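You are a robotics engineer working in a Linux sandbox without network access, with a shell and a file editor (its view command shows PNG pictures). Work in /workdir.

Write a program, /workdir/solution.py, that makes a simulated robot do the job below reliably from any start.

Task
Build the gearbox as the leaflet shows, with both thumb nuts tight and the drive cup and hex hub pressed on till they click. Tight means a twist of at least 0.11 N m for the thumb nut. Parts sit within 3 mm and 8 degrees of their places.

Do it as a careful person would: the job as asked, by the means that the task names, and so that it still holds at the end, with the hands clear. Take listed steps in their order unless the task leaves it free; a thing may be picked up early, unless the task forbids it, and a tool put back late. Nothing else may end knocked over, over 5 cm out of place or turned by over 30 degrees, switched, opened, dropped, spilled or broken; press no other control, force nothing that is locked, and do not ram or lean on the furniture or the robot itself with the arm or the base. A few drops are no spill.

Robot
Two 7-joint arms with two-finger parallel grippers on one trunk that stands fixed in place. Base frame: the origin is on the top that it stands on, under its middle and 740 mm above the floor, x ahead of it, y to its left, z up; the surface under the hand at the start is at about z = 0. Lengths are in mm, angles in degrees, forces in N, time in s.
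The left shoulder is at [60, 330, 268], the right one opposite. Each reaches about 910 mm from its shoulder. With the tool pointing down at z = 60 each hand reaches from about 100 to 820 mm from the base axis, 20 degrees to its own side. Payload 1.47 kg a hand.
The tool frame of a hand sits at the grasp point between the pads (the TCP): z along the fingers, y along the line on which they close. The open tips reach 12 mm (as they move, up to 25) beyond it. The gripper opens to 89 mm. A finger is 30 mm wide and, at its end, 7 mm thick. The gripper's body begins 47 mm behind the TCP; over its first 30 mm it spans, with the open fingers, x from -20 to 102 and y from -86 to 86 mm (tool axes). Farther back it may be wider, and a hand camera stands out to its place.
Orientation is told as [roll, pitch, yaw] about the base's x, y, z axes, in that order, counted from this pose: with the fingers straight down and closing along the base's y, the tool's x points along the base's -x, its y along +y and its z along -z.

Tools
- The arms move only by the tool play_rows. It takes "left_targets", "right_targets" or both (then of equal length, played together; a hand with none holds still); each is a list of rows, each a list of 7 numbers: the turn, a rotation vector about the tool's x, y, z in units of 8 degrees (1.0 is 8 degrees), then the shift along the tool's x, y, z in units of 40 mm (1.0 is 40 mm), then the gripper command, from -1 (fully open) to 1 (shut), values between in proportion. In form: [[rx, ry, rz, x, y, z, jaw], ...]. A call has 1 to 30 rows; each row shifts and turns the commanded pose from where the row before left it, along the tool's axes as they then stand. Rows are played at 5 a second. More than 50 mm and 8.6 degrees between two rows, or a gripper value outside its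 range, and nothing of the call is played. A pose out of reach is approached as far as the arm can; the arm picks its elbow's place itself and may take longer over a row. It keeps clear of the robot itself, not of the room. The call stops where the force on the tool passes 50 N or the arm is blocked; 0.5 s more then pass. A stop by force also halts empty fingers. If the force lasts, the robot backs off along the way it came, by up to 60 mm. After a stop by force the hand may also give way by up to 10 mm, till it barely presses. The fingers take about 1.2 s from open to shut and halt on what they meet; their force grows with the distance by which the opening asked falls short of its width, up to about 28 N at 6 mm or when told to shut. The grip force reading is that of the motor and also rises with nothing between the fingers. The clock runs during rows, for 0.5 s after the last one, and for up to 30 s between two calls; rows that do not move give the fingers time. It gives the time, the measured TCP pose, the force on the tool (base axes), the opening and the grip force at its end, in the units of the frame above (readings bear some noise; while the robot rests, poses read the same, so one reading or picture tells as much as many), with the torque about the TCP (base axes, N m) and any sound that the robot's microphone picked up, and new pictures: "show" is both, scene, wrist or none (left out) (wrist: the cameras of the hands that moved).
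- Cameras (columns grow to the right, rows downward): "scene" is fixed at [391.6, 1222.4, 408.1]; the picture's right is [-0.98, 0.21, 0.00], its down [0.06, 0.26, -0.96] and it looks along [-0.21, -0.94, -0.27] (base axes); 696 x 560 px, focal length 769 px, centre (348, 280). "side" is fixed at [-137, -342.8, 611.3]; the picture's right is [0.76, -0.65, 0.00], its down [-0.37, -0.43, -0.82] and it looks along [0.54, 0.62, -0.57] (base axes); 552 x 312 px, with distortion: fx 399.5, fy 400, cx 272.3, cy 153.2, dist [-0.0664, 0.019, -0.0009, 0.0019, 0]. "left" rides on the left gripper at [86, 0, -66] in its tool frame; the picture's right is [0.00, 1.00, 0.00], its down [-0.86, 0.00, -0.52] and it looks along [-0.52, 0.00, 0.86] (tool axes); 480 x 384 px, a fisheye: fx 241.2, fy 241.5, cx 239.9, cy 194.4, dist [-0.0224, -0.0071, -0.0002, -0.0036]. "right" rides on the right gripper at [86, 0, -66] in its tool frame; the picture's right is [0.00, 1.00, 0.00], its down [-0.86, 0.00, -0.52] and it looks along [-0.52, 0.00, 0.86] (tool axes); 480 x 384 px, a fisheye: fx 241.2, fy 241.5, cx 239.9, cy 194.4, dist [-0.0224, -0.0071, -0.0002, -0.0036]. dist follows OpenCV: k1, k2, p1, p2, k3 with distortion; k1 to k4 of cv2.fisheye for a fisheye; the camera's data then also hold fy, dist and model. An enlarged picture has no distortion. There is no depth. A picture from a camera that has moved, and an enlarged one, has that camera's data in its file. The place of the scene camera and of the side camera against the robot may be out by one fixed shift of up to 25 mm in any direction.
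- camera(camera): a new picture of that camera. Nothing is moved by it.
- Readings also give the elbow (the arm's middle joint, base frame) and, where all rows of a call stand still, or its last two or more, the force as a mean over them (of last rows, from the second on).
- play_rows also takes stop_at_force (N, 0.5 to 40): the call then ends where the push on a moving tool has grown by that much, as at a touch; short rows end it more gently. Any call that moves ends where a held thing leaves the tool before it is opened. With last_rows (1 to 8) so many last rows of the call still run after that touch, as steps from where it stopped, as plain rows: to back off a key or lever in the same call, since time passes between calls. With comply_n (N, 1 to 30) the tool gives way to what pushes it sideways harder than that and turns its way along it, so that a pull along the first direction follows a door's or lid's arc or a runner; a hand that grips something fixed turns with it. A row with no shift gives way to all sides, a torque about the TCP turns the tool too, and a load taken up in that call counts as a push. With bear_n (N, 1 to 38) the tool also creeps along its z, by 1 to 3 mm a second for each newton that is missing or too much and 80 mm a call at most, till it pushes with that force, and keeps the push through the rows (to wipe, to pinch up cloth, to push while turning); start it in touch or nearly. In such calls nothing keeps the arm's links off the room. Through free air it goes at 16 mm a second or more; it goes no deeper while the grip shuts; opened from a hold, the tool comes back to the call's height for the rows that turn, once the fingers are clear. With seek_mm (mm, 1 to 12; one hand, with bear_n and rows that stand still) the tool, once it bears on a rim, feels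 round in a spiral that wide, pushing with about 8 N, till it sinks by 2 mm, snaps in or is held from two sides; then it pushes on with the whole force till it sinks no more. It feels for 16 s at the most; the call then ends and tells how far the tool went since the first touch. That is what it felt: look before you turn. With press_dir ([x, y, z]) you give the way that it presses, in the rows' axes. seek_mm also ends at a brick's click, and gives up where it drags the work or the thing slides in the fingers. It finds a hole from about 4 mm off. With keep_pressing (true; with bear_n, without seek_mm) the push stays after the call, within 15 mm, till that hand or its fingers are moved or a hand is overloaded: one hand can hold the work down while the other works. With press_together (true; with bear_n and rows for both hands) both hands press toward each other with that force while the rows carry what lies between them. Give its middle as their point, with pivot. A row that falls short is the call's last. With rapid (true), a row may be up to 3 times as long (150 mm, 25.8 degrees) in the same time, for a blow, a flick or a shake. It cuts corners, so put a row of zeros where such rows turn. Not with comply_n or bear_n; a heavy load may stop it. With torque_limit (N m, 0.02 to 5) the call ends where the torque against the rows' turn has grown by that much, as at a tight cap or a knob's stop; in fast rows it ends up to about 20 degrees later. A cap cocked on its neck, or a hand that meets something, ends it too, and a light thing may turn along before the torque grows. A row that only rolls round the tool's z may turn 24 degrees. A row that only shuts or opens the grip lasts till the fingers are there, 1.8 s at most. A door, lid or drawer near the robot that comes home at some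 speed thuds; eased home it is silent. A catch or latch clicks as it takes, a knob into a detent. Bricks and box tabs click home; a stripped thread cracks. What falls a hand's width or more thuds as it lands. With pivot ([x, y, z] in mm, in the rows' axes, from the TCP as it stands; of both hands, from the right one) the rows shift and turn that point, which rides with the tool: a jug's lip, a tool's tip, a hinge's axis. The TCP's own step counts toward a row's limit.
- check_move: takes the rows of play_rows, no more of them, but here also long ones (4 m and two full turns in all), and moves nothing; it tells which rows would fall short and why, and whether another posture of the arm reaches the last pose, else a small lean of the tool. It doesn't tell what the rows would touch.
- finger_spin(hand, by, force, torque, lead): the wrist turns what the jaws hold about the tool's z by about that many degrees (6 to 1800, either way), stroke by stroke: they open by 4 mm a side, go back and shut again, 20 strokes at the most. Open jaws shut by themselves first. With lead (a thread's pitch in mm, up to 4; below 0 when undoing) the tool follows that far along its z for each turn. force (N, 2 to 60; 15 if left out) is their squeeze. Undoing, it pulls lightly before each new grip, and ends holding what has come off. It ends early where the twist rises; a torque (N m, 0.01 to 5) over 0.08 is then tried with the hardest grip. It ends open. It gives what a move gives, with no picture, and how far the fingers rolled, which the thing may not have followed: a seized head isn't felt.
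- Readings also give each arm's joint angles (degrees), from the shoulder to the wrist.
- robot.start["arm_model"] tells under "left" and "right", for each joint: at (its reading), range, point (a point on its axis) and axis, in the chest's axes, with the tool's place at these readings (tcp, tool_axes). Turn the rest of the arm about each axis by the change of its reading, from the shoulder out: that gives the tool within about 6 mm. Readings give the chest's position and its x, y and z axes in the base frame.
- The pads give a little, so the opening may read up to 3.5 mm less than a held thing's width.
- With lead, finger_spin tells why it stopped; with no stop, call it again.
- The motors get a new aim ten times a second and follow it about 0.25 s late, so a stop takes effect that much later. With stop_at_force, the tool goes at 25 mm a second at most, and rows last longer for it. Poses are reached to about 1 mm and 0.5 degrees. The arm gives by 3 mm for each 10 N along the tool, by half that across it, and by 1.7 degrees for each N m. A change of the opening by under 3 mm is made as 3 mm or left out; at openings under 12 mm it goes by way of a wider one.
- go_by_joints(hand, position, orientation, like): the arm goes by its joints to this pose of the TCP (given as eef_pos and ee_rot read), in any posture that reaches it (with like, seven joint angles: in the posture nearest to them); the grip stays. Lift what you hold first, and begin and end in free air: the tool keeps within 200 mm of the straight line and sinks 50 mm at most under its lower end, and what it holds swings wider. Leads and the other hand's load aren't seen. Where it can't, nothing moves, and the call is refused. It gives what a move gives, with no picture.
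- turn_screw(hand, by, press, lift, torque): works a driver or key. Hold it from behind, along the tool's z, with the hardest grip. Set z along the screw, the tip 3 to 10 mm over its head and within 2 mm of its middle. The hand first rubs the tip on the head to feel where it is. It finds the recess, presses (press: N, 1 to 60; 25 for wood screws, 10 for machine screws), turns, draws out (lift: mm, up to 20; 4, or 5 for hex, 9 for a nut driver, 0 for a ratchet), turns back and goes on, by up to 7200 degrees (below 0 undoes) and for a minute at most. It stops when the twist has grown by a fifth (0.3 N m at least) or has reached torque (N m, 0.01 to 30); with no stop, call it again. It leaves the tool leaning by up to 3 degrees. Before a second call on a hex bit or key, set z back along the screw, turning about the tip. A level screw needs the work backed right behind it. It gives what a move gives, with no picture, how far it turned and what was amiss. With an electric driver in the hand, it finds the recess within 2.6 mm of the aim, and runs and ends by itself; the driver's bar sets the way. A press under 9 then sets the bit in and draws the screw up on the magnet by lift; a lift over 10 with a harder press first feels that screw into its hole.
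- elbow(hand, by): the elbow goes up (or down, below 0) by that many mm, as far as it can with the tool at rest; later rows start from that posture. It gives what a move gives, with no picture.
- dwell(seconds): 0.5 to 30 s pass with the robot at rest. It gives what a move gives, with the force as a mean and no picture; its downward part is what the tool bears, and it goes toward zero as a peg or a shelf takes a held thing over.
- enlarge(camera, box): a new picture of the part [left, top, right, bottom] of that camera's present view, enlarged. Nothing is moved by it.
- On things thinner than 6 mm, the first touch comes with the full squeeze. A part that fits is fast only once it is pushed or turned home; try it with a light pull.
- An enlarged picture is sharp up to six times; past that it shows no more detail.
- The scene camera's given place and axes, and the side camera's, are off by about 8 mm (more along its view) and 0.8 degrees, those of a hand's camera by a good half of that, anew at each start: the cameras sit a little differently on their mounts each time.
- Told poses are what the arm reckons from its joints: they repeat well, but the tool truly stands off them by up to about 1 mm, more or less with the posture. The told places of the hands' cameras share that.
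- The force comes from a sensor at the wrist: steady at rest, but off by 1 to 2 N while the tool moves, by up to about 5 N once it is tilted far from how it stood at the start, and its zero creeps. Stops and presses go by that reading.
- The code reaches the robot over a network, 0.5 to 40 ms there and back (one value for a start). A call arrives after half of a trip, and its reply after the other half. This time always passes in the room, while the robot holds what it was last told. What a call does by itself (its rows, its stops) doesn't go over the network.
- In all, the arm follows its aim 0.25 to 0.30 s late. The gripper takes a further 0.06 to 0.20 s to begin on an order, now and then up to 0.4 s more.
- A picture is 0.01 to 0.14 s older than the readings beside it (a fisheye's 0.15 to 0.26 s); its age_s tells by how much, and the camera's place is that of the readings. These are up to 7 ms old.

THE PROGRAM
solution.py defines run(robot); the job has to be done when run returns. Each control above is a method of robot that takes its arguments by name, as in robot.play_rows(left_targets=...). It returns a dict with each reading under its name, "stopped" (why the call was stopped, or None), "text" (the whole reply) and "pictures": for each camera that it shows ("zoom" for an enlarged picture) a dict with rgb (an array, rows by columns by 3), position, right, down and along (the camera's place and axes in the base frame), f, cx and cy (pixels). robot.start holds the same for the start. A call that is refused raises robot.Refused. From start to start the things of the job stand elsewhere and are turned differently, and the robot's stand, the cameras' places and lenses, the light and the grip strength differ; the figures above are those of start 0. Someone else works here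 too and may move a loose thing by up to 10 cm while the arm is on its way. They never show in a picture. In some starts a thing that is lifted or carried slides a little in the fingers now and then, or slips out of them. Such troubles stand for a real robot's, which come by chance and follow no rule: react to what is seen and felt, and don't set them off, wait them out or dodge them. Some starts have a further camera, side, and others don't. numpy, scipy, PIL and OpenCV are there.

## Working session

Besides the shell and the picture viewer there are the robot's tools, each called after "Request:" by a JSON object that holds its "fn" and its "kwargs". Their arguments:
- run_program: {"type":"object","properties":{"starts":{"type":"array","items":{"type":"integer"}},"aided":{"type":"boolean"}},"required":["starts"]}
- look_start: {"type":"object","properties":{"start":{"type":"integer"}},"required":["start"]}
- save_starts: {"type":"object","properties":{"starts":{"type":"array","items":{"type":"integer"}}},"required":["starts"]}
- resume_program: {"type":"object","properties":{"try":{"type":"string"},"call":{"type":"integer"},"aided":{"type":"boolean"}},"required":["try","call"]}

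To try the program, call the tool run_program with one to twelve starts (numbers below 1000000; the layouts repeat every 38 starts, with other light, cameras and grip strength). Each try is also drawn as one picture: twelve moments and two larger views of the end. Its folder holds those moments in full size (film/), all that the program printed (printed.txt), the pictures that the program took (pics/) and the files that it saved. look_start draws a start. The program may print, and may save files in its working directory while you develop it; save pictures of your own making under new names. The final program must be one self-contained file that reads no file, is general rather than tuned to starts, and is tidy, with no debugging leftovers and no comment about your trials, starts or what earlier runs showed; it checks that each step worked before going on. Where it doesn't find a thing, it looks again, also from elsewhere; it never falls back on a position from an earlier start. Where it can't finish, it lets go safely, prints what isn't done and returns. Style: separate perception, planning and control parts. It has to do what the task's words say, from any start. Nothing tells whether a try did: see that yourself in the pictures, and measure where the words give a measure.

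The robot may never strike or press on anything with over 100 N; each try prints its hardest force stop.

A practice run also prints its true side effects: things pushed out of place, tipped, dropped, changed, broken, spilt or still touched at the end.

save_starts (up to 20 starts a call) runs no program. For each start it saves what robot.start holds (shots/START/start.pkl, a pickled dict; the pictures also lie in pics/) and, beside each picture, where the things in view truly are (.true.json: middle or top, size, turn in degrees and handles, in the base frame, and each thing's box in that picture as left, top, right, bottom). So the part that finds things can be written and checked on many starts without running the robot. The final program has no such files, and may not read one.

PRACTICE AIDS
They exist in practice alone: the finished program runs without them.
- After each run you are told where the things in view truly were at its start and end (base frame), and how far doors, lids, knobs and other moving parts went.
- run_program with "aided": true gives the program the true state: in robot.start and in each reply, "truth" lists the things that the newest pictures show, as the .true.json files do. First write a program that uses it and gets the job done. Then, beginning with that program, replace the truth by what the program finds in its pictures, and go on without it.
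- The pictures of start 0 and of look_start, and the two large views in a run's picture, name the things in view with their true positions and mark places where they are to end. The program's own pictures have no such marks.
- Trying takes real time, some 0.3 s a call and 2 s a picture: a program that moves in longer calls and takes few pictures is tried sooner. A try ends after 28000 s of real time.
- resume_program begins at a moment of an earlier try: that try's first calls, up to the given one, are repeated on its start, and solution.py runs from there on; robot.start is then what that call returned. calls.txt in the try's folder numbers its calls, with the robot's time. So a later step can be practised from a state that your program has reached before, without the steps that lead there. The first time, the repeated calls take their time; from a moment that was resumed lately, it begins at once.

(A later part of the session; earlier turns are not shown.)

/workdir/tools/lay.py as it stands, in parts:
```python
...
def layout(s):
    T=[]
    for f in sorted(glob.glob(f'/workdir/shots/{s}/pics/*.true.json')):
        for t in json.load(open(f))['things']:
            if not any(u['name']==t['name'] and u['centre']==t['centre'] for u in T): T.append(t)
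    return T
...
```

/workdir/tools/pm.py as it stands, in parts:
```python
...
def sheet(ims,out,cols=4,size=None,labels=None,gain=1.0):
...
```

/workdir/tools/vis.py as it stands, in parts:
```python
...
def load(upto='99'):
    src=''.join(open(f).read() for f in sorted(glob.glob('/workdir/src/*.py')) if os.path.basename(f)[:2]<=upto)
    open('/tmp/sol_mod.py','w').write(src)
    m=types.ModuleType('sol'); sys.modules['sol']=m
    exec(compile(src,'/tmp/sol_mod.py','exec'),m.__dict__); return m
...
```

```bash
cd /workdir && cat src/15_kit.py src/20_view.py
```

```text
@dataclass(frozen=True)
class Colour:
    """Ranges of hue (degrees), saturation, and brightness against the bench around."""
    hue: tuple
    saturation: tuple
    brightness: tuple


@dataclass(frozen=True)
class Section:
    """A stretch of a part that can be gripped, and the heights at which the pads may end."""
    foot: float
    top: float
    width: float
    heights: tuple
    cost: float = 0.0
    x: float = 0.0


@dataclass(frozen=True, eq=False)
class Kind:
    """A kind of part.

    plain is its shape without fine detail. It looks the same after a turn by period, and if it
    is round, its turn does not matter. rests are the tilts at which it can lie on a flat top.
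    """
    name: str
    colour: Colour
    shape: Shape
    plain: Shape
    period: float = 0.0
    round: bool = True
    rests: tuple = (0,)
    sections: tuple = ()
    count: int = 1

    @cached_property
    def heart(self):
        """The middle of its wide pieces, where its colour shows most."""
        solids = self.plain.solids
        return np.average([(*solid.at, (solid.foot + solid.top) / 2) for solid in solids], axis=0,
                          weights=[solid.radius ** 4 * (solid.top - solid.foot) for solid in solids])

    def resting(self, tilt, yaw, heart):
        """Its pose at this tilt and yaw, on the level and with its heart above this point."""
        turned = turn("yz", (tilt, yaw))
        lowest = apply(turned, self.shape.hull)[:, 2].min()
        return pose(np.subtract(heart, np.r_[apply(turned, self.heart)[:2], lowest])) @ turned


def gear(name, colour, length, wheels, rests, sections):
    core = [Column(4, 0, length, (1, 1)), Column(6, 6.5, 27.1)]
    shape = Shape(core + [Column(toothed(teeth), foot, top) for teeth, foot, top in wheels])
    plain = Shape(core + [Column(0.625 * teeth + 0.7, foot, top) for teeth, foot, top in wheels])
    return Kind(name, colour, shape, plain, 360 / wheels[0][0], rests=rests, sections=sections)


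def simple(name, colour, shape, **more):
    return Kind(name, colour, shape, shape, **more)


IN, MIDDLE, OUT = AXES = (-31.25, 0.0, 31.25)
STUDS = (-60.0, 66.1)
PEGS = [(x, y) for x in (-42, 0, 42) for y in (-21, 21)]
LOBES = [(-50.95, 18.1), (0.1, 28.15), (31.3, 29.15), (58.4, 17.0)]
OUTLINE = hull_of([(x, 0, radius) for x, radius in LOBES])
ORANGE = Colour((6, 28), (0.55, 1), (1.5, 9))
PAPER = Colour((0, 360), (0, 0.2), (1.8, 99))

BASE = simple(
    "base", Colour((165, 225), (0.05, 0.3), (1.5, 9)),
    Shape([Column(OUTLINE, 0, 10, (0, 0.5))]
          + [Column(2.45, 10, 53.9, (0, 0.95), (x, 0)) for x in STUDS],
          [Column(11.16, 5, 10, (0, 0.8), (x, 0)) for x in AXES]),
    round=False, sections=(Section(0, 10, 57.5, (6.5,), x=15),))
COVER = simple(
    "cover", Colour((185, 225), (0.6, 1), (1.2, 9)),
    Shape([Column(OUTLINE, 0, 33, (0, 0.5))],
          [Column(11.2, 27.6, 33, (0, 0.8), (x, 0)) for x in AXES]
          + [Column(5.1, 25.2, 27.7, at=(x, 0)) for x in AXES]
          + [Column(2.8, 25.2, 33, (0, 0.85), (x, 0)) for x in STUDS]
          + [Column(hull_of([(x, 0, radius - 3) for x, radius in LOBES]), -0.01, 25.21)]),
    round=False, sections=(Section(0, 33, 57.5, (20,), x=15),))
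BEARING = simple(
    "bearing", Colour((-25, 35), (0.1, 0.55), (1.6, 9)),
    Shape([Column(11, 0, 7, (0.5, 0.5))], [Column(4, 0, 7, (0.7, 0.7))],
          [ring(radius, z) for radius in (6.25, 9.35) for z in (0, 7)]),
    rests=(0, 90), sections=(Section(0, 7, 22, (7,)),), count=6)
INPUT = gear("input gear", Colour((42, 70), (0.45, 1), (1.0, 9)), 55, [(16, 8.4, 16.4)],
             (0, 101), (Section(28, 55, 8, (44, 36)), Section(17, 27, 12, (22.5,), 0.5)))
CLUSTER = gear("cluster gear", Colour((0, 360), (0, 0.17), (1.7, 9)), 42,
               [(34, 8.4, 16.4), (14, 16.4, 25.4)], (0, 26, 127),
               (Section(28, 42, 8, (34, 38)), Section(8.4, 16.4, 43, (12.4,), 2.0)))
OUTPUT = gear("output gear", Colour((115, 162), (0.45, 1), (1.1, 9)), 55, [(36, 17.4, 25.4)],
              (0, 40, 125), (Section(28, 55, 8, (44, 36)), Section(17.4, 25.4, 45.5, (21.4,), 2.0)))
NUT = simple(
    "thumb nut", Colour((35, 65), (0.38, 0.9), (1.4, 9)),
    Shape([Column(5.3, 0, 4), Column(8.65, 4, 13, (0.2, 0.45))], [Column(2.8, 0, 13, (0.5, 0.5))]),
    rests=(0, 180, 90), sections=(Section(4, 13, 17.7, (9,)),), count=2)
CUP_GROOVES = [ring(7.9, z) for z in (16.4, 19.7)]
CUP = Kind(
    "drive cup", Colour((-28, 2), (0.55, 1), (0.8, 9)),
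    Shape([Column(7.9, 0, 26, (0.3, 0.3))],
          [Column(4.14, 0, 12, (0.9, 0)), Column(box(9, 2.15), 19.9, 26.01)],
          CUP_GROOVES + [upright_line(corner, 20, 26) for corner in box(7.6, 2.15)]),
    Shape([Column(7.9, 0, 26, (0.3, 0.3))], [Column(4.14, 0, 12, (0.9, 0))], CUP_GROOVES),
    180, rests=(0, 90, 180), sections=(Section(0, 26, 15.8, (19, 13, 8)),))
HUB = simple(
    "hex hub", Colour((0, 360), (0, 1), (0, 0.68)),
    Shape([Column(7.9, 0, 16, (0.3, 0)), Column(polygon(6, 9.75)[::-1, ::-1], 16, 24, (0.5, 0.5))],
          [Column(4.14, 0, 12, (0.9, 0))]),
    period=60, rests=(0, 88, 180),
    sections=(Section(16, 24, 19.3, (19,)), Section(0, 16, 15.8, (8,), 1.0)))
BEARING_RACK = simple(
    "bearing rack", ORANGE,
    Shape([Column(rounded_box(61, 40, 7.5), 0, 8, (0, 0.5))]
          + [Column(6, 8, 13, at=peg, drawn=False) for peg in PEGS]),
    period=180, round=False)
GEAR_RACK = simple("gear rack", ORANGE, Shape([Column(rounded_box(82, 25, 7.5), 0, 11, (0, 0.5))]),
                   period=180, round=False)
KINDS = (COVER, BASE, BEARING_RACK, GEAR_RACK, OUTPUT, CLUSTER, INPUT, CUP, NUT, HUB, BEARING)


@dataclass(frozen=True)
class Seat:
    """A part's place in the base's frame.

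    Its foot ends at the height home. The hand lowers it toward lowest, till it pushes with
    force, and may let go once the foot is under enough.
    """
    name: str
    kind: Kind
    x: float
    home: float
    lowest: float
    enough: float
    force: float = 4.0

    def pose(self, height=None):
        return shift(self.x, 0, self.home if height is None else height)


AXIS_NAMES = dict(zip(AXES, ("IN", "middle", "OUT")))
LOWER_BEARINGS = [Seat(f"{AXIS_NAMES[x]} bearing in the base", BEARING, x, 5, 5.5, 8.6) for x in AXES]
GEARS = [Seat(kind.name, kind, x, 5.5, 5, 8) for kind, x in zip((INPUT, CLUSTER, OUTPUT), AXES)]
LID = Seat("cover", COVER, 0, 10, 9.5, 13, 6.0)
NUTS = [Seat(f"{end} thumb nut", NUT, x, 47.6, 47, 52.5, 3.0) for end, x in zip(("IN", "OUT"), STUDS)]
UPPER_BEARINGS = [Seat(f"{AXIS_NAMES[x]} bearing in the cover", BEARING, x, 37.6, 38.5, 41.6)
                  for x in AXES]
CAPS = [Seat(kind.name, kind, x, 44.6, 50, 57, 8.0) for kind, x in ((CUP, IN), (HUB, OUT))]
SEATS = LOWER_BEARINGS + GEARS + [LID] + NUTS + UPPER_BEARINGS + CAPS
NUT_SEATED, NUT_PITCH, NUT_TWIST = 43.0, 0.8, 0.11

LEAFLET_WIDTH = 420.0
LEAFLET = Shape([Column([(0, 0), (196, 0), (196, 150), (140, 268), (132, 268)],
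                        -LEAFLET_WIDTH / 2, LEAFLET_WIDTH / 2)])
FINGER = Shape([Column(box(16, 3.5), 0, 42, at=(0, 3.5)), Column(box(8, 3.5), 8.5, 50, at=(0, 10))])
OPEN = 88.8


def tip_reach(width):
    """How far the fingertips stand beyond the TCP at this opening."""
    return np.sqrt(55.0 ** 2 - (width / 2 - 8.9) ** 2) - 30.04


def fingers(tool, width):
    """Both fingers, each as a shape with its pose."""
    finger = shift(0, -width / 2, tip_reach(width)) @ turn("x", 180)
    return [(FINGER, tool @ turn("z", side) @ finger) for side in (0, 180)]


# ======================================================================================
# Perception: pictures, and fitting a shape to their edges
# ======================================================================================

class View:
    """A picture together with its camera."""

    def __init__(self, picture, correction=np.eye(4)):
        axes = np.column_stack([picture[key] for key in ("right", "down", "along")])
        self.told = pose(picture["position"], Rotation.from_matrix(axes).as_matrix())
        self.pose = self.told @ correction
        self.rgb = np.asarray(picture["rgb"], np.float32)
        self.smooth = cv2.GaussianBlur(self.rgb, (0, 0), 0.8)
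        self.height, self.width = self.rgb.shape[:2]
        self.focal = np.array([picture["f"], picture.get("fy", picture["f"])], float)
        self.centre = np.array([picture["cx"], picture["cy"]], float) - 0.5
        self.model, self.dist = picture.get("model"), picture.get("dist")
        grain = np.linalg.norm(self.smooth[::4, 2::4] - self.smooth[::4, :-2:4], axis=2)
        self.grain = max(0.4, float(np.median(grain)) / 2)
        self.maps = {}

    @property
    def eye(self):
        return self.pose[:3, 3]

    def pixels(self, local):
        """Where points given in the camera's frame show."""
        if self.model == "fisheye":
            off = np.maximum(np.hypot(local[..., 0], local[..., 1]), 1e-9)
            angle = np.minimum(np.arctan2(off, local[..., 2]), 1.45)
            bent = angle * (1 + sum(k * angle ** (2 * i + 2) for i, k in enumerate(self.dist)))
            flat = local[..., :2] * (bent / off)[..., None]
        else:
            flat = local[..., :2] / np.maximum(local[..., 2:], 1e-3)
        return flat * self.focal + self.centre

    def project(self, points):
        return self.pixels(apply(inverse(self.pose), points))

    def inside(self, pixels, border=2):
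        return np.all((pixels >= border)
                      & (pixels < np.array([self.width, self.height]) - 1 - border), axis=-1)

    def scale_at(self, point):
        """Pixels for each mm at this point, in an enlarged picture."""
        return self.focal[0] / max(30.0, (point - self.eye) @ self.pose[:3, 2])

    def sample(self, pixels):
        pixels = np.asarray(pixels, np.float32)
        return cv2.remap(self.smooth, pixels[..., 0], pixels[..., 1], cv2.INTER_LINEAR,
                         borderMode=cv2.BORDER_REPLICATE)

    def edge_maps(self, shrink):
        """How strong an edge the shrunk picture has at each pixel, for eight directions."""
        if shrink in self.maps:
            return self.maps[shrink]
        small = cv2.resize(self.rgb, None, fx=shrink, fy=shrink, interpolation=cv2.INTER_AREA)
        small = cv2.GaussianBlur(np.log(small + 25), (0, 0), 0.7)
        dx, dy = (cv2.Sobel(small, cv2.CV_32F, *order) / 8 for order in ((1, 0), (0, 1)))
        maps = []
        for cos, sin in polygon(16, 1.0)[:8].astype(np.float32):
            across = np.linalg.norm(cos * dx + sin * dy, axis=2)
            along = np.linalg.norm(cos * dy - sin * dx, axis=2)
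            strength = np.maximum(across - along, 0) ** 2
            strength /= strength + 0.04 ** 2
            maps.append(cv2.GaussianBlur(strength, (0, 0), 0.7)
                        - 0.7 * cv2.GaussianBlur(strength, (0, 0), 4))
        self.maps[shrink] = np.array(maps)
        return self.maps[shrink]


def drawn_edges(view, shape, local, blockers=(), every=1):
    """The edge points of a shape at this pose in the camera's frame that show in the view.

    Gives the points, their pixels and the edges' normals in the picture.
    """
    edges = shape.seen_edges(inverse(local)[:3, 3], every)
    points = apply(local, edges[:, :3])
    pixels = view.pixels(points)
    along = view.pixels(points + 0.1 * edges[:, 3:] @ local[:3, :3].T) - pixels
    keep = view.inside(pixels, 4)
    for other, where in blockers:
        to_other = inverse(where) @ view.pose
        keep[keep] = ~other.hides(apply(to_other, points[keep]), to_other[:3, 3], margin=0.4)
    return edges[keep, :3], pixels[keep], unit(along[keep, ::-1] * (1, -1))


def nearest_edges(view, pixels, normals, reach):
    """For each pixel, the offset along its normal to a picture edge, and that edge's worth."""
    steps = np.arange(-np.ceil(2 * reach) - 2, np.ceil(2 * reach) + 2.5, 1.0)
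    line = pixels[:, None] + normals[:, None] * steps[:, None]
    side = 1.5 * normals[:, None, ::-1] * (1, -1)
    before, after = view.sample(line - side), view.sample(line + side)
    colours = (before + view.sample(line) + after) / 3
    slope = np.linalg.norm(colours[:, 2:] - colours[:, :-2], axis=2) / 2
    askew = np.linalg.norm(after - before, axis=2)[:, 2:-2] / 3
    left, middle, right = slope[:, :-2], slope[:, 1:-1], slope[:, 2:]
    peak = (middle >= left) & (middle > right) & (askew < 0.7 * middle)
    worth = peak * middle ** 2 / (middle ** 2 + (2.5 * view.grain) ** 2)
    rank = worth * middle ** 0.35 * np.exp(-0.5 * (steps[2:-2] / reach) ** 2)
    best = np.arange(len(pixels)), rank.argmax(axis=1)
    bend = np.minimum(left[best] - 2 * middle[best] + right[best], -1e-6)
    offset = steps[2:-2][best[1]] + np.clip(0.5 * (left[best] - right[best]) / bend, -0.5, 0.5)
    return offset, worth[best]


@dataclass
class Fit:
    """A fitted pose, and the share of its edges that the picture bears out."""
    pose: np.ndarray
    score: float


@dataclass(frozen=True, eq=False)
class Doubt:
    """How far a guess may be off: shifts along three axes and turns about them."""
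    shifts: tuple
    turns: tuple
    axes: np.ndarray = field(default_factory=lambda: np.eye(3))

    def information(self, free_axis):
        covariance = np.diag(np.square(self.shifts + self.turns)).astype(float)
        covariance[3:, 3:] += 30 ** 2 * np.outer(free_axis @ self.axes, free_axis @ self.axes)
        return np.linalg.inv(covariance)


def fit_shape(view, shape, guess, doubt, blockers, spins=False):
    """Moves a guessed pose till the shape's edges lie on those of the picture."""
    frame = pose(apply(guess, shape.middle), doubt.axes)
    rest, camera = inverse(frame) @ guess, inverse(view.pose) @ frame
    prior = doubt.information(guess[:3, 2] * spins)
    change, score = np.zeros(6), 0.0
    for reach in (1.1, 0.7, 0.5, 0.3, 0.2, 0.15):
        points, pixels, normals = drawn_edges(view, shape, camera @ nudge(change) @ rest, blockers)
        if len(points) < 25:
            return Fit(guess, 0.0)
        points = apply(rest, points)
        width = max(1.2, reach * view.scale_at(frame[:3, 3]))
        offset, worth = nearest_edges(view, pixels, normals, width)

        def misses(six):
            moved = view.pixels(apply(camera @ nudge(six), points))
            return np.sum((moved - pixels) * normals, axis=1) - offset

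        slopes = np.column_stack([(misses(change + 0.01 * e) + offset) / 0.01 for e in np.eye(6)])
        matched = change
        for _ in range(5):
            now = slopes @ (change - matched) - offset
            weight = worth / (1 + (now / (0.6 * width)) ** 2) ** 2 / (2.5 * width) ** 2
            normal = slopes.T @ (slopes * weight[:, None]) + prior
            change = change - np.linalg.solve(normal, slopes.T @ (weight * now) + prior @ change)
        score = float(np.mean(worth * np.exp(-0.5 * (misses(change) / (0.8 * width)) ** 2)))
    return Fit(frame @ nudge(change) @ rest, score)


def best_of(fits):
    return max(fits, key=lambda fit: fit.score)


def sweep(view, shape, guesses, reach, cell, blockers, plane):
    """Slides each guessed pose over a plane to where its edges match best; the best come first."""
    shrink = min(1.0, round(1 / (cell * view.scale_at(apply(guesses[0], shape.middle))), 2))
    maps = view.edge_maps(shrink)
    steps = np.arange(-int(reach / cell / 1.2), reach / cell / 1.2) * cell * 1.2
    slides = np.stack(np.meshgrid(steps, steps), axis=-1).reshape(-1, 2)
    slides = slides[np.hypot(*slides.T) <= reach] @ plane
    moves = (slides @ view.pose[:3, :3]).astype(np.float32)
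    every = max(2, int(shape.size / 9))
    fits = []
    for guess in guesses:
        local = inverse(view.pose) @ guess
        points, _, normals = drawn_edges(view, shape, local, blockers, every)
        if len(points) >= 15:
            way = np.round(np.arctan2(normals[:, 1], normals[:, 0]) / np.pi * 8).astype(int) % 8
            pixels = view.pixels(apply(local, points).astype(np.float32) + moves[:, None])
            column, row = (np.clip((pixels[..., i] + 0.5) * shrink, 0, maps.shape[2 - i] - 1).astype(int)
                           for i in (0, 1))
            scores = maps[way, row, column].sum(axis=1) / (len(points) + 10)
            fits.append(Fit(pose(slides[scores.argmax()]) @ guess, float(scores.max())))
    return sorted(fits, key=lambda fit: -fit.score)


def rivals(kind, fits, count, apart):
    """Of these ranked fits, the first few at each tilt that differ in the way they point."""
    ways = {}
    for fit in fits:
        others = ways.setdefault(round(tilt_of(fit.pose) / 20), [])
        way = fit.pose[:3, 2 if kind.round else 0]
        if (fit.score > 0.5 * fits[0].score and len(others) < count
                and all(angle_between(way, other) >= apart for other in others)):
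            others.append(way)
            yield fit


def recognise(view, kind, guesses, reach, doubt, blockers):
    """The best fit of a part within reach of any guess, along the first two axes of the doubt."""
    plane = doubt.axes.T[:2]
    roughs = sweep(view, kind.plain, guesses, reach, np.clip(kind.shape.size / 30, 0.6, 1.5), blockers, plane)
    detailed = kind.round and kind.period > 0
    if detailed:
        phases = [turn("z", angle) for angle in np.arange(0, kind.period, min(kind.period / 3, 20))]
        roughs = [fit for rough in rivals(kind, roughs, 8, 0)
                  for fit in sweep(view, kind.shape, [rough.pose @ phase for phase in phases], 4.0, 0.5,
                                   blockers, plane)[:1]]
        roughs.sort(key=lambda fit: -fit.score)
    fits = [fit_shape(view, kind.shape, rough.pose, doubt, blockers, detailed)
            for rough in list(rivals(kind, roughs, 3, 4 if detailed else 15))[:5]]
    return best_of(fits + [Fit(guesses[0], 0.0)])


def orientations(kind, tilts):
    """The tilts and yaws at which to try a part."""
    if not kind.round:
        return [(0, yaw) for yaw in np.arange(0, kind.period or 360, 4)]
    return [(tilt, yaw) for tilt in tilts for yaw in (range(0, 360, 12) if tilt % 180 else (0,))]
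```

```bash
cd /workdir && cat src/25_chart.py src/40_kin.py tools/t_spot.py tools/vis.py tools/lay.py tools/pm.py
```

```text
class Chart:
    """A wide picture laid flat on the bench, where things are spotted by their colour."""
    CELL = 2.0

    def __init__(self, view):
        self.eye = view.eye
        x, y = np.meshgrid(np.arange(-90, 660, self.CELL), self.eye[1] + np.arange(-520, 520, self.CELL),
                           indexing="ij")
        self.points = np.dstack([x, y, 0 * x])
        pixels = view.project(self.points)
        rgb = view.sample(pixels)
        self.seen = view.inside(pixels) & (np.linalg.norm(pixels - view.centre, axis=2) < view.focal[0])
        self.hue, self.saturation, value = cv2.split(cv2.cvtColor(rgb / 255, cv2.COLOR_RGB2HSV))
        bench = self.seen & (x > 60) & (x < 430)
        usual = np.median(value[bench if bench.any() else self.seen])
        coarse = np.where(self.seen & (x < 440), value, usual)[::8, ::8].clip(0.6 * usual, 2 * usual)
        around = cv2.resize(ndimage.median_filter(coarse, 15), value.shape[::-1])
        self.brightness = value / np.maximum(around, 0.02)

    def likeness(self, colour):
        def within(values, bounds, softness):
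            return np.clip(1 + np.minimum(values - bounds[0], bounds[1] - values) / softness, 0, 1)

        middle = np.mean(colour.hue)
        return (self.seen * within(middle + wrap(self.hue - middle), colour.hue, 10)
                * within(self.saturation, colour.saturation, 0.1)
                * within(self.brightness, colour.brightness, 0.25))

    def spots(self, kind):
        """Points of the bench behind which a thing of this kind may show; the likeliest come first."""
        likeness = self.likeness(kind.colour).astype(np.float32)
        radius = max(solid.radius for solid in kind.plain.solids) / self.CELL
        patch = (cv2.GaussianBlur(likeness, (0, 0), 0.55 * radius)
                 - cv2.GaussianBlur(likeness, (0, 0), 1.4 * radius))
        peaks = (patch == ndimage.maximum_filter(patch, int(2 * radius) + 1)) & (patch > 0.07)
        return self.points[peaks][np.argsort(-patch[peaks])]

    def leaflets(self):
        """The poses of the leaflets, from the straight edges at which they stand on the bench."""
        back = int(np.searchsorted(self.points[:, 0, 0], 410))
        paper = ndimage.binary_opening(self.likeness(PAPER)[back:] > 0.5, np.ones((3, 5)))
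        columns = np.flatnonzero(paper.any(axis=0))
        front = self.points[back + paper.argmax(axis=0)[columns], columns, :2]
        poses = []
        while len(front) * self.CELL > 160:
            runs = []
            for slope in np.tan(np.radians(np.arange(-12, 12.5, 0.75))):
                offsets = front[:, 0] - slope * front[:, 1]
                near = np.abs(offsets - offsets[:, None]) < 3
                line = front[near[near.sum(axis=1).argmax()]]
                runs += np.split(line, np.flatnonzero(np.diff(line[:, 1]) > 150) + 1)
            edge = max(runs, key=len)
            if len(edge) * self.CELL < 160:
                break
            near, far = sorted(edge[[0, -1], 1], key=lambda y: abs(y - self.eye[1]))
            middle = near + np.sign(far - near) * max(LEAFLET_WIDTH, abs(far - near)) / 2
            slope, offset = np.polyfit(edge[:, 1], edge[:, 0], 1)
            poses.append(shift(offset + slope * middle, middle)
                         @ turn("xz", (90, -np.degrees(np.arctan(slope)))))
            front = front[np.abs(front[:, 1] - middle) > LEAFLET_WIDTH / 2 + 10]
        return poses


def on_ray(eye, point, height):
    """Where the line of sight through a point passes this height."""
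    return eye + (point - eye) * (height - eye[2]) / (point[2] - eye[2])


class Kinematics:
    """Forward and inverse kinematics of one arm, for many postures at once."""

    def __init__(self, model, chest):
        self.zero = np.array(model["at"], float)
        self.low, self.high = np.array(model["range"], float).T
        self.points = np.array(model["point"], float) + chest
        self.axes = unit(model["axis"])
        tool_axes = Rotation.from_matrix(np.array(model["tool_axes"]).T).as_matrix()
        self.tool = pose(np.array(model["tcp"]) + chest, tool_axes)
        self.shoulder = self.points[0]
        self.sense = np.sign(self.axes[0, 2])
        self.skew = np.array([np.cross(np.eye(3), axis) for axis in self.axes])

    def forward(self, joints):
        """Gives the tool's poses, and each joint's point and axis."""
        change = np.radians(np.atleast_2d(joints) - self.zero)
        count = len(change)
        rotation, offset = np.tile(np.eye(3), (count, 1, 1)), np.zeros((count, 3))
        points, axes = np.empty((count, 7, 3)), np.empty((count, 7, 3))
        for i, skew in enumerate(self.skew):
            points[:, i] = rotation @ self.points[i] + offset
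            axes[:, i] = rotation @ self.axes[i]
            angle = change[:, i, None, None]
            rotation = rotation @ (np.eye(3) + np.sin(angle) * skew
                                   + (1 - np.cos(angle)) * (skew @ skew))
            offset = points[:, i] - rotation @ self.points[i]
        motion = np.tile(np.eye(4), (count, 1, 1))
        motion[:, :3, :3], motion[:, :3, 3] = rotation, offset
        return motion @ self.tool, points, axes

    def solve(self, tools, seeds, rounds=25):
        """Joint angles near the seeds for these tool poses; the third joint stays as seeded."""
        joints = np.array(seeds, float)
        free = [0, 1, 3, 4, 5, 6]
        lever = 200.0
        miss = np.full(len(joints), np.inf)
        busy = np.arange(len(joints))
        for _ in range(rounds):
            now, points, axes = self.forward(joints[busy])
            twist = Rotation.from_matrix(
                tools[busy, :3, :3] @ now[:, :3, :3].transpose(0, 2, 1)).as_rotvec()
            error = np.c_[tools[busy, :3, 3] - now[:, :3, 3], lever * twist]
            miss[busy] = np.linalg.norm(error, axis=1)
            jacobian = np.concatenate(
                [np.cross(axes, now[:, None, :3, 3] - points), lever * axes], axis=2)[:, free]
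            normal = jacobian @ jacobian.transpose(0, 2, 1) + 25.0 * np.eye(6)
            step = np.degrees(np.linalg.solve(normal, jacobian @ error[..., None])[..., 0])
            step /= np.maximum(1, np.abs(step).max(axis=1, keepdims=True) / 35)
            joints[busy[:, None], free] += step
            busy = busy[miss[busy] > 0.2]
            if not len(busy):
                break
        joints[:, [0, 4, 6]] = wrap(joints[:, [0, 4, 6]])
        return joints, miss < 1.0

    def seeds(self, tools, swivel=0.0):
        """Elbow-up postures from which to solve for these tool poses."""
        wrist = tools[:, :3, 3] - 247 * tools[:, :3, 2] - self.shoulder
        bearing = np.degrees(np.arctan2(wrist[:, 1], wrist[:, 0]))
        yaw = np.degrees(np.arctan2(-tools[:, 0, 1], tools[:, 1, 1]))
        joints = np.tile([0.0, 10.0, swivel, 115.0, 0.0, 55.0, 0.0], (len(tools), 1))
        joints[:, 0] = self.sense * bearing - swivel
        joints[:, 6] = wrap(self.sense * (bearing - yaw) - 180)
        return joints

    def slack(self, joints):
        """How far the joint that is nearest to its end stands from it."""
        return np.minimum(joints - self.low, self.high - joints).min(axis=-1)


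import sys,time; sys.path.insert(0,'/workdir/tools')
from vis import *
S=load('25'); np.set_printoptions(suppress=True,precision=1,linewidth=200)
N={'gearbox base':S.BASE,'gearbox cover':S.COVER,'input gear':S.INPUT,'cluster gear':S.CLUSTER,'output gear':S.OUTPUT,'thumb nut':S.NUT,'drive cup':S.CUP,'hex hub':S.HUB,'skate bearing':S.BEARING}
ims=[];lab=[]
for f in sorted(glob.glob('/workdir/runs/019_*'))+sorted(glob.glob('/workdir/runs/011_*')):
    P=[p for p in pickle.load(open(f+'/pics.pkl','rb')) if p['tag']=='wide']
    seen=[]
    for p in P:
        for t in p['truth']:
            if not any(u['name']==t['name'] and u['centre']==t['centre'] for u in seen): seen.append(t)
    t0=time.time(); C=[S.Chart(S.View(p)) for p in P]; out=''
    for n,k in N.items():
        SP=[c.spots(k) for c in C]; r=[]
        for t in seen:
            if t['name']!=n: continue
            i=0 if t['centre'][1]>0 else 1; z=t['foot_top_z'][0]+(k.heart[2] if t['tilt']<45 else 8)
            d=np.array([np.linalg.norm(S.on_ray(C[i].eye,s,z)[:2]-t['centre'][:2]) for s in SP[i]]+[999])
            r.append(f'{d.argmin()}' if d.min()<17+k.shape.size/6 else 'X')
        out+=f' {k.name[:4]}:'+','.join(r)
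    L=[[(*q[:2,3].round(),round(S.heading(q[:3,0]))) for q in c.leaflets()] for c in C]
    print(f[-11:],out,'|',str(L).replace('np.float64',''),[(t['centre'][0]-96,t['centre'][1],t['yaw']+90) for t in seen if t['name']=='leaflet'])
import sys,pickle,glob,types,os
import numpy as np, cv2
sys.path.insert(0,'/workdir/tools')
from pm import sheet
def load(upto='99'):
    src=''.join(open(f).read() for f in sorted(glob.glob('/workdir/src/*.py')) if os.path.basename(f)[:2]<=upto)
    open('/tmp/sol_mod.py','w').write(src)
    m=types.ModuleType('sol'); sys.modules['sol']=m
    exec(compile(src,'/tmp/sol_mod.py','exec'),m.__dict__); return m
def overlay(S,view,items,zoom=1,blockers=(),gain=1.3):
    im=np.clip(view.rgb*gain,0,255).astype(np.uint8)
    if zoom!=1: im=cv2.resize(im,None,fx=zoom,fy=zoom,interpolation=cv2.INTER_CUBIC)
    for shape,P in items:
        pts,px,n=S.drawn_edges(view,shape,S.inverse(view.pose)@P,blockers)
        for p in (px+.5)*zoom-.5: cv2.circle(im,tuple(int(round(x*16)) for x in p),10,(255,0,255),-1,cv2.LINE_AA,4)
    return im
def ortho(S,view,P,z,xr,yr,res=8,grid=5):
    X,Y=np.meshgrid(np.arange(*xr,1/res),np.arange(yr[1],yr[0],-1/res))
    im=np.clip(view.sample(view.project(S.apply(P,np.dstack([X,Y,0*X+z]))))*1.3,0,255).astype(np.uint8)
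    for x in range(int(np.ceil(xr[0]/grid))*grid,int(xr[1]),grid):
        for y in range(int(np.ceil(yr[0]/grid))*grid,int(yr[1]),grid):
            cv2.circle(im,(int((x-xr[0])*res),int((yr[1]-y)*res)),2 if x%(2*grid)==0 and y%(2*grid)==0 else 1,(255,255,0) if x and y else (255,0,0),-1)
    return im
import pickle,json,glob,numpy as np
def layout(s):
    T=[]
    for f in sorted(glob.glob(f'/workdir/shots/{s}/pics/*.true.json')):
        for t in json.load(open(f))['things']:
            if not any(u['name']==t['name'] and u['centre']==t['centre'] for u in T): T.append(t)
    return T
def start(s): return pickle.load(open(f'/workdir/shots/{s}/start.pkl','rb'))
import sys,pickle
from PIL import Image, ImageDraw
import numpy as np
def sheet(ims,out,cols=4,size=None,labels=None,gain=1.0):
    ims=[Image.fromarray(np.clip(np.asarray(i,float)*gain,0,255).astype(np.uint8)) for i in ims]
    if size: ims=[i.resize((size,int(i.height*size/i.width)),Image.LANCZOS) for i in ims]
    w=max(i.width for i in ims);h=max(i.height for i in ims); rows=(len(ims)+cols-1)//cols
    M=Image.new('RGB',(w*cols,h*rows)); d=ImageDraw.Draw(M)
    for k,i in enumerate(ims):
        M.paste(i,((k%cols)*w,(k//cols)*h))
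        if labels: d.text(((k%cols)*w+3,(k//cols)*h+3),str(labels[k]),fill=(255,255,0))
    M.save(out)
if __name__=='__main__':
    P=pickle.load(open(sys.argv[1]+'/pics.pkl','rb')); cols=int(sys.argv[2]); size=int(sys.argv[3]) or None
    idx=[]
    for a in sys.argv[4:]:
        idx+=list(range(int(a.split('-')[0]),int(a.split('-')[1])+1)) if '-' in a else [int(a)]
    idx=[i for i in idx if i<len(P)]
    sheet([P[i]['rgb'] for i in idx],'/workdir/v/a.png',cols,size,[f"{i} {P[i]['tag']}" for i in idx],1.3)
```

```bash
cd /workdir && cat > /tmp/l.py <<'E'
import sys; sys.path.insert(0,'/workdir/tools')
from lay import *
for s in range(38):
    T=layout(s)
    L=[t for t in T if t['name']=='leaflet']
    b=[t for t in T if t['name']=='gearbox base']
    far=[(t['name'][:9],t['centre'][0],t['centre'][1]) for t in T if t['centre'][0]>370 and t['name'] in('gearbox base','gearbox cover','thumb nut','drive cup','hex hub','skate bearing','input gear','cluster gear','output gear')]
    print(s,[(t['centre'][0]-96,t['centre'][1],t['yaw']+90) for t in L],'base',[tuple(t['centre'][:2])+(t['yaw'],) for t in b],far)
print(sorted({t['name'] for s in range(38) for t in layout(s)}))
print(layout(0)[0])
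E
python /tmp/l.py; python tools/t_spot.py
```

```text
0 [] base [(304.0, 238.0, -77.0)] [('cluster g', 390.0, 162.0), ('output ge', 406.0, 245.0), ('gearbox c', 400.0, 378.0), ('thumb nut', 558.0, -24.0), ('hex hub', 449.0, 100.0)]
1 [(534.0, 94.0, 1.0)] base [(295.0, 129.0, -151.0)] [('skate bea', 398.0, 355.0), ('skate bea', 402.0, 313.0), ('skate bea', 406.0, 272.0), ('input gea', 416.0, 188.0), ('thumb nut', 482.0, 251.0), ('drive cup', 456.0, -47.0), ('hex hub', 404.0, 10.0)]
2 [(500.0, -270.0, 0.0)] base [(245.0, -178.0, 10.0)] [('input gea', 424.0, -233.0), ('gearbox c', 418.0, -75.0), ('drive cup', 422.0, -332.0)]
3 [(433.0, 34.0, -1.0)] base [(271.0, 96.0, -115.0)] []
4 [(526.0, -10.0, 1.0)] base [(414.0, -74.0, 31.0)] [('gearbox b', 414.0, -74.0), ('gearbox c', 440.0, 206.0), ('thumb nut', 387.0, -168.0), ('thumb nut', 410.0, -260.0)]
5 [(523.0, -220.0, 0.0)] base [(383.0, -478.0, -107.0)] [('gearbox b', 383.0, -478.0), ('cluster g', 390.0, -180.0), ('gearbox c', 380.0, -80.0), ('drive cup', 486.0, -287.0), ('hex hub', 465.0, -223.0)]
6 [] base [(320.0, -197.0, -88.0)] [('input gea', 454.0, -303.0), ('cluster g', 401.0, -308.0), ('output ge', 440.0, -231.0), ('gearbox c', 446.0, 87.0), ('thumb nut', 416.0, -147.0)]
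7 [] base [(356.0, -307.0, 104.0)] [('gearbox c', 407.0, -141.0)]
8 [(516.0, -103.0, 1.0)] base [(411.0, -67.0, -17.0)] [('gearbox b', 411.0, -67.0), ('thumb nut', 472.0, 45.0), ('thumb nut', 468.0, -282.0), ('hex hub', 412.0, -177.0)]
9 [(534.0, -69.0, 0.0)] base [(222.0, -91.0, -171.0)] [('cluster g', 478.0, -115.0), ('output ge', 389.0, -299.0), ('drive cup', 380.0, -44.0)]
10 [(473.0, 30.0, 0.0)] base [(364.0, 148.0, 144.0)] []
11 [(502.0, -404.0, -7.0)] base [(328.0, -246.0, -175.0)] [('output ge', 398.0, -386.0), ('gearbox c', 500.0, -41.0), ('drive cup', 402.0, -178.0)]
12 [] base [(120.0, 36.0, 84.0)] [('output ge', 414.0, -355.0), ('gearbox c', 439.0, -62.0), ('thumb nut', 422.0, -442.0)]
13 [] base [(267.0, 343.0, -80.0)] [('input gea', 486.0, 206.0), ('output ge', 436.0, 336.0), ('gearbox c', 406.0, 573.0), ('thumb nut', 417.0, 43.0), ('thumb nut', 458.0, 111.0), ('drive cup', 378.0, 231.0)]
14 [(526.0, -368.0, 2.0)] base [(300.0, -243.0, -98.0)] [('input gea', 409.0, -434.0), ('cluster g', 396.0, -518.0), ('gearbox c', 420.0, -34.0), ('thumb nut', 402.0, -308.0), ('thumb nut', 480.0, -248.0), ('drive cup', 384.0, -185.0), ('hex hub', 441.0, -361.0)]
15 [] base [(360.0, -82.0, -174.0)] [('input gea', 389.0, -233.0), ('gearbox c', 460.0, 232.0), ('thumb nut', 387.0, -287.0), ('thumb nut', 463.0, -184.0)]
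16 [] base [(322.0, 470.0, 90.0)] [('input gea', 403.0, 124.0), ('gearbox c', 378.0, 300.0), ('thumb nut', 455.0, 56.0), ('hex hub', 406.0, 32.0)]
17 [] base [(405.0, -338.0, 53.0)] [('gearbox b', 405.0, -338.0), ('cluster g', 371.0, -463.0), ('gearbox c', 387.0, -152.0), ('hex hub', 496.0, -501.0)]
18 [(526.0, 230.0, 2.0)] base [(329.0, 325.0, 178.0)] [('input gea', 481.0, 174.0), ('gearbox c', 433.0, 530.0)]
19 [(499.0, -185.0, 2.0)] base [(385.0, -103.0, 76.0)] [('gearbox b', 385.0, -103.0), ('thumb nut', 432.0, -212.0), ('thumb nut', 465.0, -316.0), ('drive cup', 374.0, -242.0)]
20 [(528.0, 32.0, 2.0)] base [(336.0, 351.0, -3.0)] [('input gea', 455.0, -86.0), ('output ge', 426.0, -223.0), ('gearbox c', 422.0, 222.0), ('thumb nut', 442.0, 3.0), ('drive cup', 371.0, -53.0)]
21 [] base [(423.0, -292.0, -136.0)] [('gearbox b', 423.0, -292.0), ('input gea', 437.0, -397.0), ('output ge', 434.0, -506.0), ('gearbox c', 418.0, -70.0)]
22 [] base [(180.0, 398.0, -94.0)] [('cluster g', 460.0, 126.0), ('output ge', 414.0, 209.0), ('thumb nut', 445.0, 286.0), ('hex hub', 463.0, 38.0)]
23 [] base [(417.0, 337.0, -94.0)] [('gearbox b', 417.0, 337.0), ('output ge', 459.0, 182.0), ('thumb nut', 407.0, -46.0), ('drive cup', 476.0, -4.0)]
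24 [] base [(368.0, 247.0, 157.0)] [('gearbox c', 398.0, 543.0), ('drive cup', 391.0, 64.0)]
25 [(505.0, 55.0, -6.0)] base [(188.0, 37.0, -91.0)] [('input gea', 437.0, -182.0), ('cluster g', 381.0, -123.0), ('output ge', 496.0, -214.0), ('gearbox c', 400.0, 257.0), ('thumb nut', 445.0, 51.0), ('thumb nut', 448.0, -111.0), ('drive cup', 402.0, 34.0)]
26 [] base [(375.0, -255.0, 31.0)] [('gearbox b', 375.0, -255.0), ('input gea', 372.0, -378.0), ('gearbox c', 461.0, -51.0), ('thumb nut', 390.0, -433.0), ('drive cup', 417.0, -379.0)]
27 [] base [(237.0, -240.0, 20.0)] [('gearbox c', 451.0, -22.0), ('thumb nut', 393.0, -294.0), ('drive cup', 385.0, -128.0)]
28 [(527.0, 90.0, -2.0)] base [(381.0, 146.0, -31.0)] [('gearbox b', 381.0, 146.0), ('cluster g', 427.0, 31.0), ('output ge', 396.0, -53.0), ('gearbox c', 416.0, 289.0), ('thumb nut', 451.0, -62.0)]
29 [] base [(237.0, 365.0, -133.0)] [('thumb nut', 426.0, 446.0), ('thumb nut', 372.0, 91.0), ('drive cup', 484.0, 356.0), ('hex hub', 411.0, 247.0)]
30 [(534.0, -12.0, -1.0)] base [(434.0, 123.0, 157.0)] [('gearbox b', 434.0, 123.0), ('cluster g', 398.0, -103.0), ('hex hub', 476.0, -228.0)]
31 [(526.0, 287.0, -2.0)] base [(315.0, 358.0, -101.0)] [('output ge', 394.0, 232.0), ('hex hub', 429.0, 346.0)]
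32 [] base [(318.0, 202.0, -138.0)] [('input gea', 385.0, -234.0), ('cluster g', 410.0, -114.0), ('drive cup', 375.0, 58.0), ('hex hub', 451.0, -46.0)]
33 [(522.0, 147.0, -2.0)] base [(345.0, 292.0, -107.0)] [('input gea', 448.0, -69.0), ('gearbox c', 494.0, 457.0)]
34 [] base [(429.0, -236.0, -22.0)] [('gearbox b', 429.0, -236.0), ('input gea', 382.0, -545.0), ('output ge', 390.0, -372.0), ('gearbox c', 421.0, -88.0), ('hex hub', 377.0, -474.0)]
35 [(501.0, 1.0, 2.0)] base [(372.0, -67.0, 62.0)] [('gearbox b', 372.0, -67.0), ('output ge', 396.0, -248.0), ('drive cup', 462.0, -122.0)]
36 [(483.0, -162.0, 0.0)] base [(214.0, -54.0, -156.0)] [('gearbox c', 392.0, -152.0), ('thumb nut', 389.0, -438.0)]
37 [(458.0, -81.0, 1.0)] base [(160.0, -49.0, -172.0)] [('cluster g', 383.0, -243.0), ('hex hub', 408.0, 12.0)]
['bearing rack', 'bump stop', 'cluster gear', 'drive cup', 'gear rack', 'gearbox base', 'gearbox cover', 'hex hub', 'input gear', 'leaflet', 'output gear', 'rod end', 'short spring', 'skate bearing', 'thumb nut']
{'name': 'gearbox base', 'centre': [304.0, 238.0, 27.0], 'size': [144.0, 58.0, 54.0], 'yaw': -77.0, 'tilt': 0, 'foot_top_z': [0.0, 54.0], 'box': [17, 228, 59, 266]}
019_start39  base:0 cove:0 inpu:0 clus:X outp:0 thum:0,X driv:0 hex :39 bear:1,5,3,0,2,4 | [[], [((538.0), (102.0), 1)]] []
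019_start42  base:0 cove:0 inpu:0 clus:5 outp:0 thum:1,0 driv:2 hex :28 bear:1,3,5,2,4,0 | [[((526.0), (750.0), 0)], [((536.0), (-8.0), 1)]] []
019_start45  base:5 cove:0 inpu:0 clus:1 outp:0 thum:0,1 driv:0 hex :7 bear:2,1,0,4,3,5 | [[], [((516.0), (-351.0), 2)]] []
019_start49  base:3 cove:0 inpu:1 clus:2 outp:0 thum:1,0 driv:0 hex :8 bear:4,5,0,1,3,2 | [[], [((511.0), (-387.0), -7)]] []
019_start51  base:1 cove:0 inpu:1 clus:0 outp:0 thum:0,X driv:0 hex :2 bear:4,1,0,3,5,2 | [[], []] []
019_start56  base:0 cove:0 inpu:3 clus:0 outp:0 thum:1,0 driv:1 hex :8 bear:5,3,0,4,2,1 | [[], []] []
019_start57  base:0 cove:0 inpu:2 clus:0 outp:0 thum:0,1 driv:1 hex :68 bear:0,2,4,3,1,5 | [[], [((504.0), (-176.0), 3)]] []
019_start59  base:0 cove:0 inpu:3 clus:0 outp:0 thum:1,0 driv:1 hex :2 bear:4,3,1,5,2,0 | [[], []] []
019_start64  base:1 cove:0 inpu:0 clus:0 outp:0 thum:0,2 driv:1 hex :7 bear:2,5,1,4,3,0 | [[((538.0), (580.0), 0)], []] []
019_start65  base:0 cove:0 inpu:0 clus:5 outp:0 thum:1,0 driv:3 hex :38 bear:1,3,0,5,4,2 | [[], [((521.0), (-361.0), -4)]] []
019_start70  base:0 cove:0 inpu:0 clus:5 outp:0 thum:1,0 driv:0 hex :0 bear:4,5,3,0,2,1 | [[((526.0), (745.0), 0)], [((523.0), (8.0), 4)]] []
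019_start73  base:0 cove:0 inpu:0 clus:13 outp:0 thum:0,1 driv:0 hex :16 bear:2,5,1,3,4,0 | [[((524.0), (756.0), 1)], [((498.0), (5.0), 3)]] []
/011_start0  base:1 cove:0 inpu:3 clus:0 outp:0 thum:0,0 driv:2 hex :33 bear:0,8,3,2,5,4 | [[((522.0), (228.0), 3)], [((522.0), (232.0), 3)]] [(522.0, 232.0, 3.0)]
/011_start1  base:2 cove:0 inpu:0 clus:X outp:0 thum:0,3 driv:0 hex :34 bear:1,5,0,3,2,4 | [[], [((538.0), (104.0), 1)]] []
011_start12  base:0 cove:0 inpu:2 clus:3 outp:0 thum:0,1 driv:2 hex :11 bear:1,5,3,0,4,6 | [[((521.0), (546.0), 1)], [((528.0), (-238.0), 1)]] []
011_start16  base:1 cove:0 inpu:0 clus:0 outp:0 thum:4,1 driv:2 hex :27 bear:3,2,1,5,4,0 | [[((520.0), (237.0), -2)], [((459.0), (-820.0), 0)]] []
/011_start2  base:1 cove:0 inpu:2 clus:0 outp:0 thum:0,1 driv:0 hex :10 bear:5,3,2,4,1,0 | [[], [((505.0), (-263.0), 0)]] [(500.0, -270.0, 0.0)]
011_start22  base:X cove:0 inpu:1 clus:0 outp:0 thum:1,0 driv:0 hex :84 bear:1,2,0,4,5,3 | [[((528.0), (376.0), 1)], [((529.0), (194.0), 1)]] []
011_start25  base:0 cove:0 inpu:2 clus:0 outp:0 thum:0,0 driv:0 hex :3 bear:4,5,1,3,2,0 | [[], [((507.0), (70.0), -6)]] []
/011_start3  base:1 cove:0 inpu:0 clus:0 outp:0 thum:0,1 driv:1 hex :7 bear:0,4,2,3,5,1 | [[((442.0), (28.0), -1), ((430.0), (738.0), 0)], [((432.0), (37.0), -1)]] [(433.0, 34.0, -1.0)]
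011_start31  base:1 cove:0 inpu:1 clus:1 outp:0 thum:0,0 driv:1 hex :14 bear:0,2,1,3,5,4 | [[((529.0), (284.0), -2)], [((458.0), (-822.0), 0)]] []
011_start36  base:1 cove:0 inpu:2 clus:0 outp:0 thum:1,0 driv:0 hex :4 bear:2,5,1,3,4,0 | [[], [((477.0), (-156.0), 0)]] [(483.0, -162.0, 0.0)]
011_start37  base:1 cove:0 inpu:1 clus:0 outp:0 thum:0,1 driv:0 hex :31 bear:5,4,0,3,1,2 | [[], [((455.0), (-75.0), 1)]] [(458.0, -81.0, 1.0)]
/011_start5  base:1 cove:0 inpu:0 clus:0 outp:0 thum:0,1 driv:1 hex :28 bear:4,2,1,3,6,4 | [[((533.0), (539.0), 0)], [((519.0), (-212.0), -1)]] [(523.0, -220.0, 0.0)]
```

```bash
cd /workdir && cat > /tmp/o.py <<'E'
import sys; sys.path.insert(0,'/workdir/tools')
from vis import *
S=load('25'); ims=[];lab=[]
for s in (51,56,59,39,64,45):
    P=[p for p in pickle.load(open(f'/workdir/runs/019_start{s}/pics.pkl','rb')) if p['tag']=='wide']
    for p in P: ims.append(p['rgb']); lab.append(s)
sheet(ims,'/workdir/v/a.png',4,480,lab,1.3)
E
python /tmp/o.py
```

```text
(no output)
```

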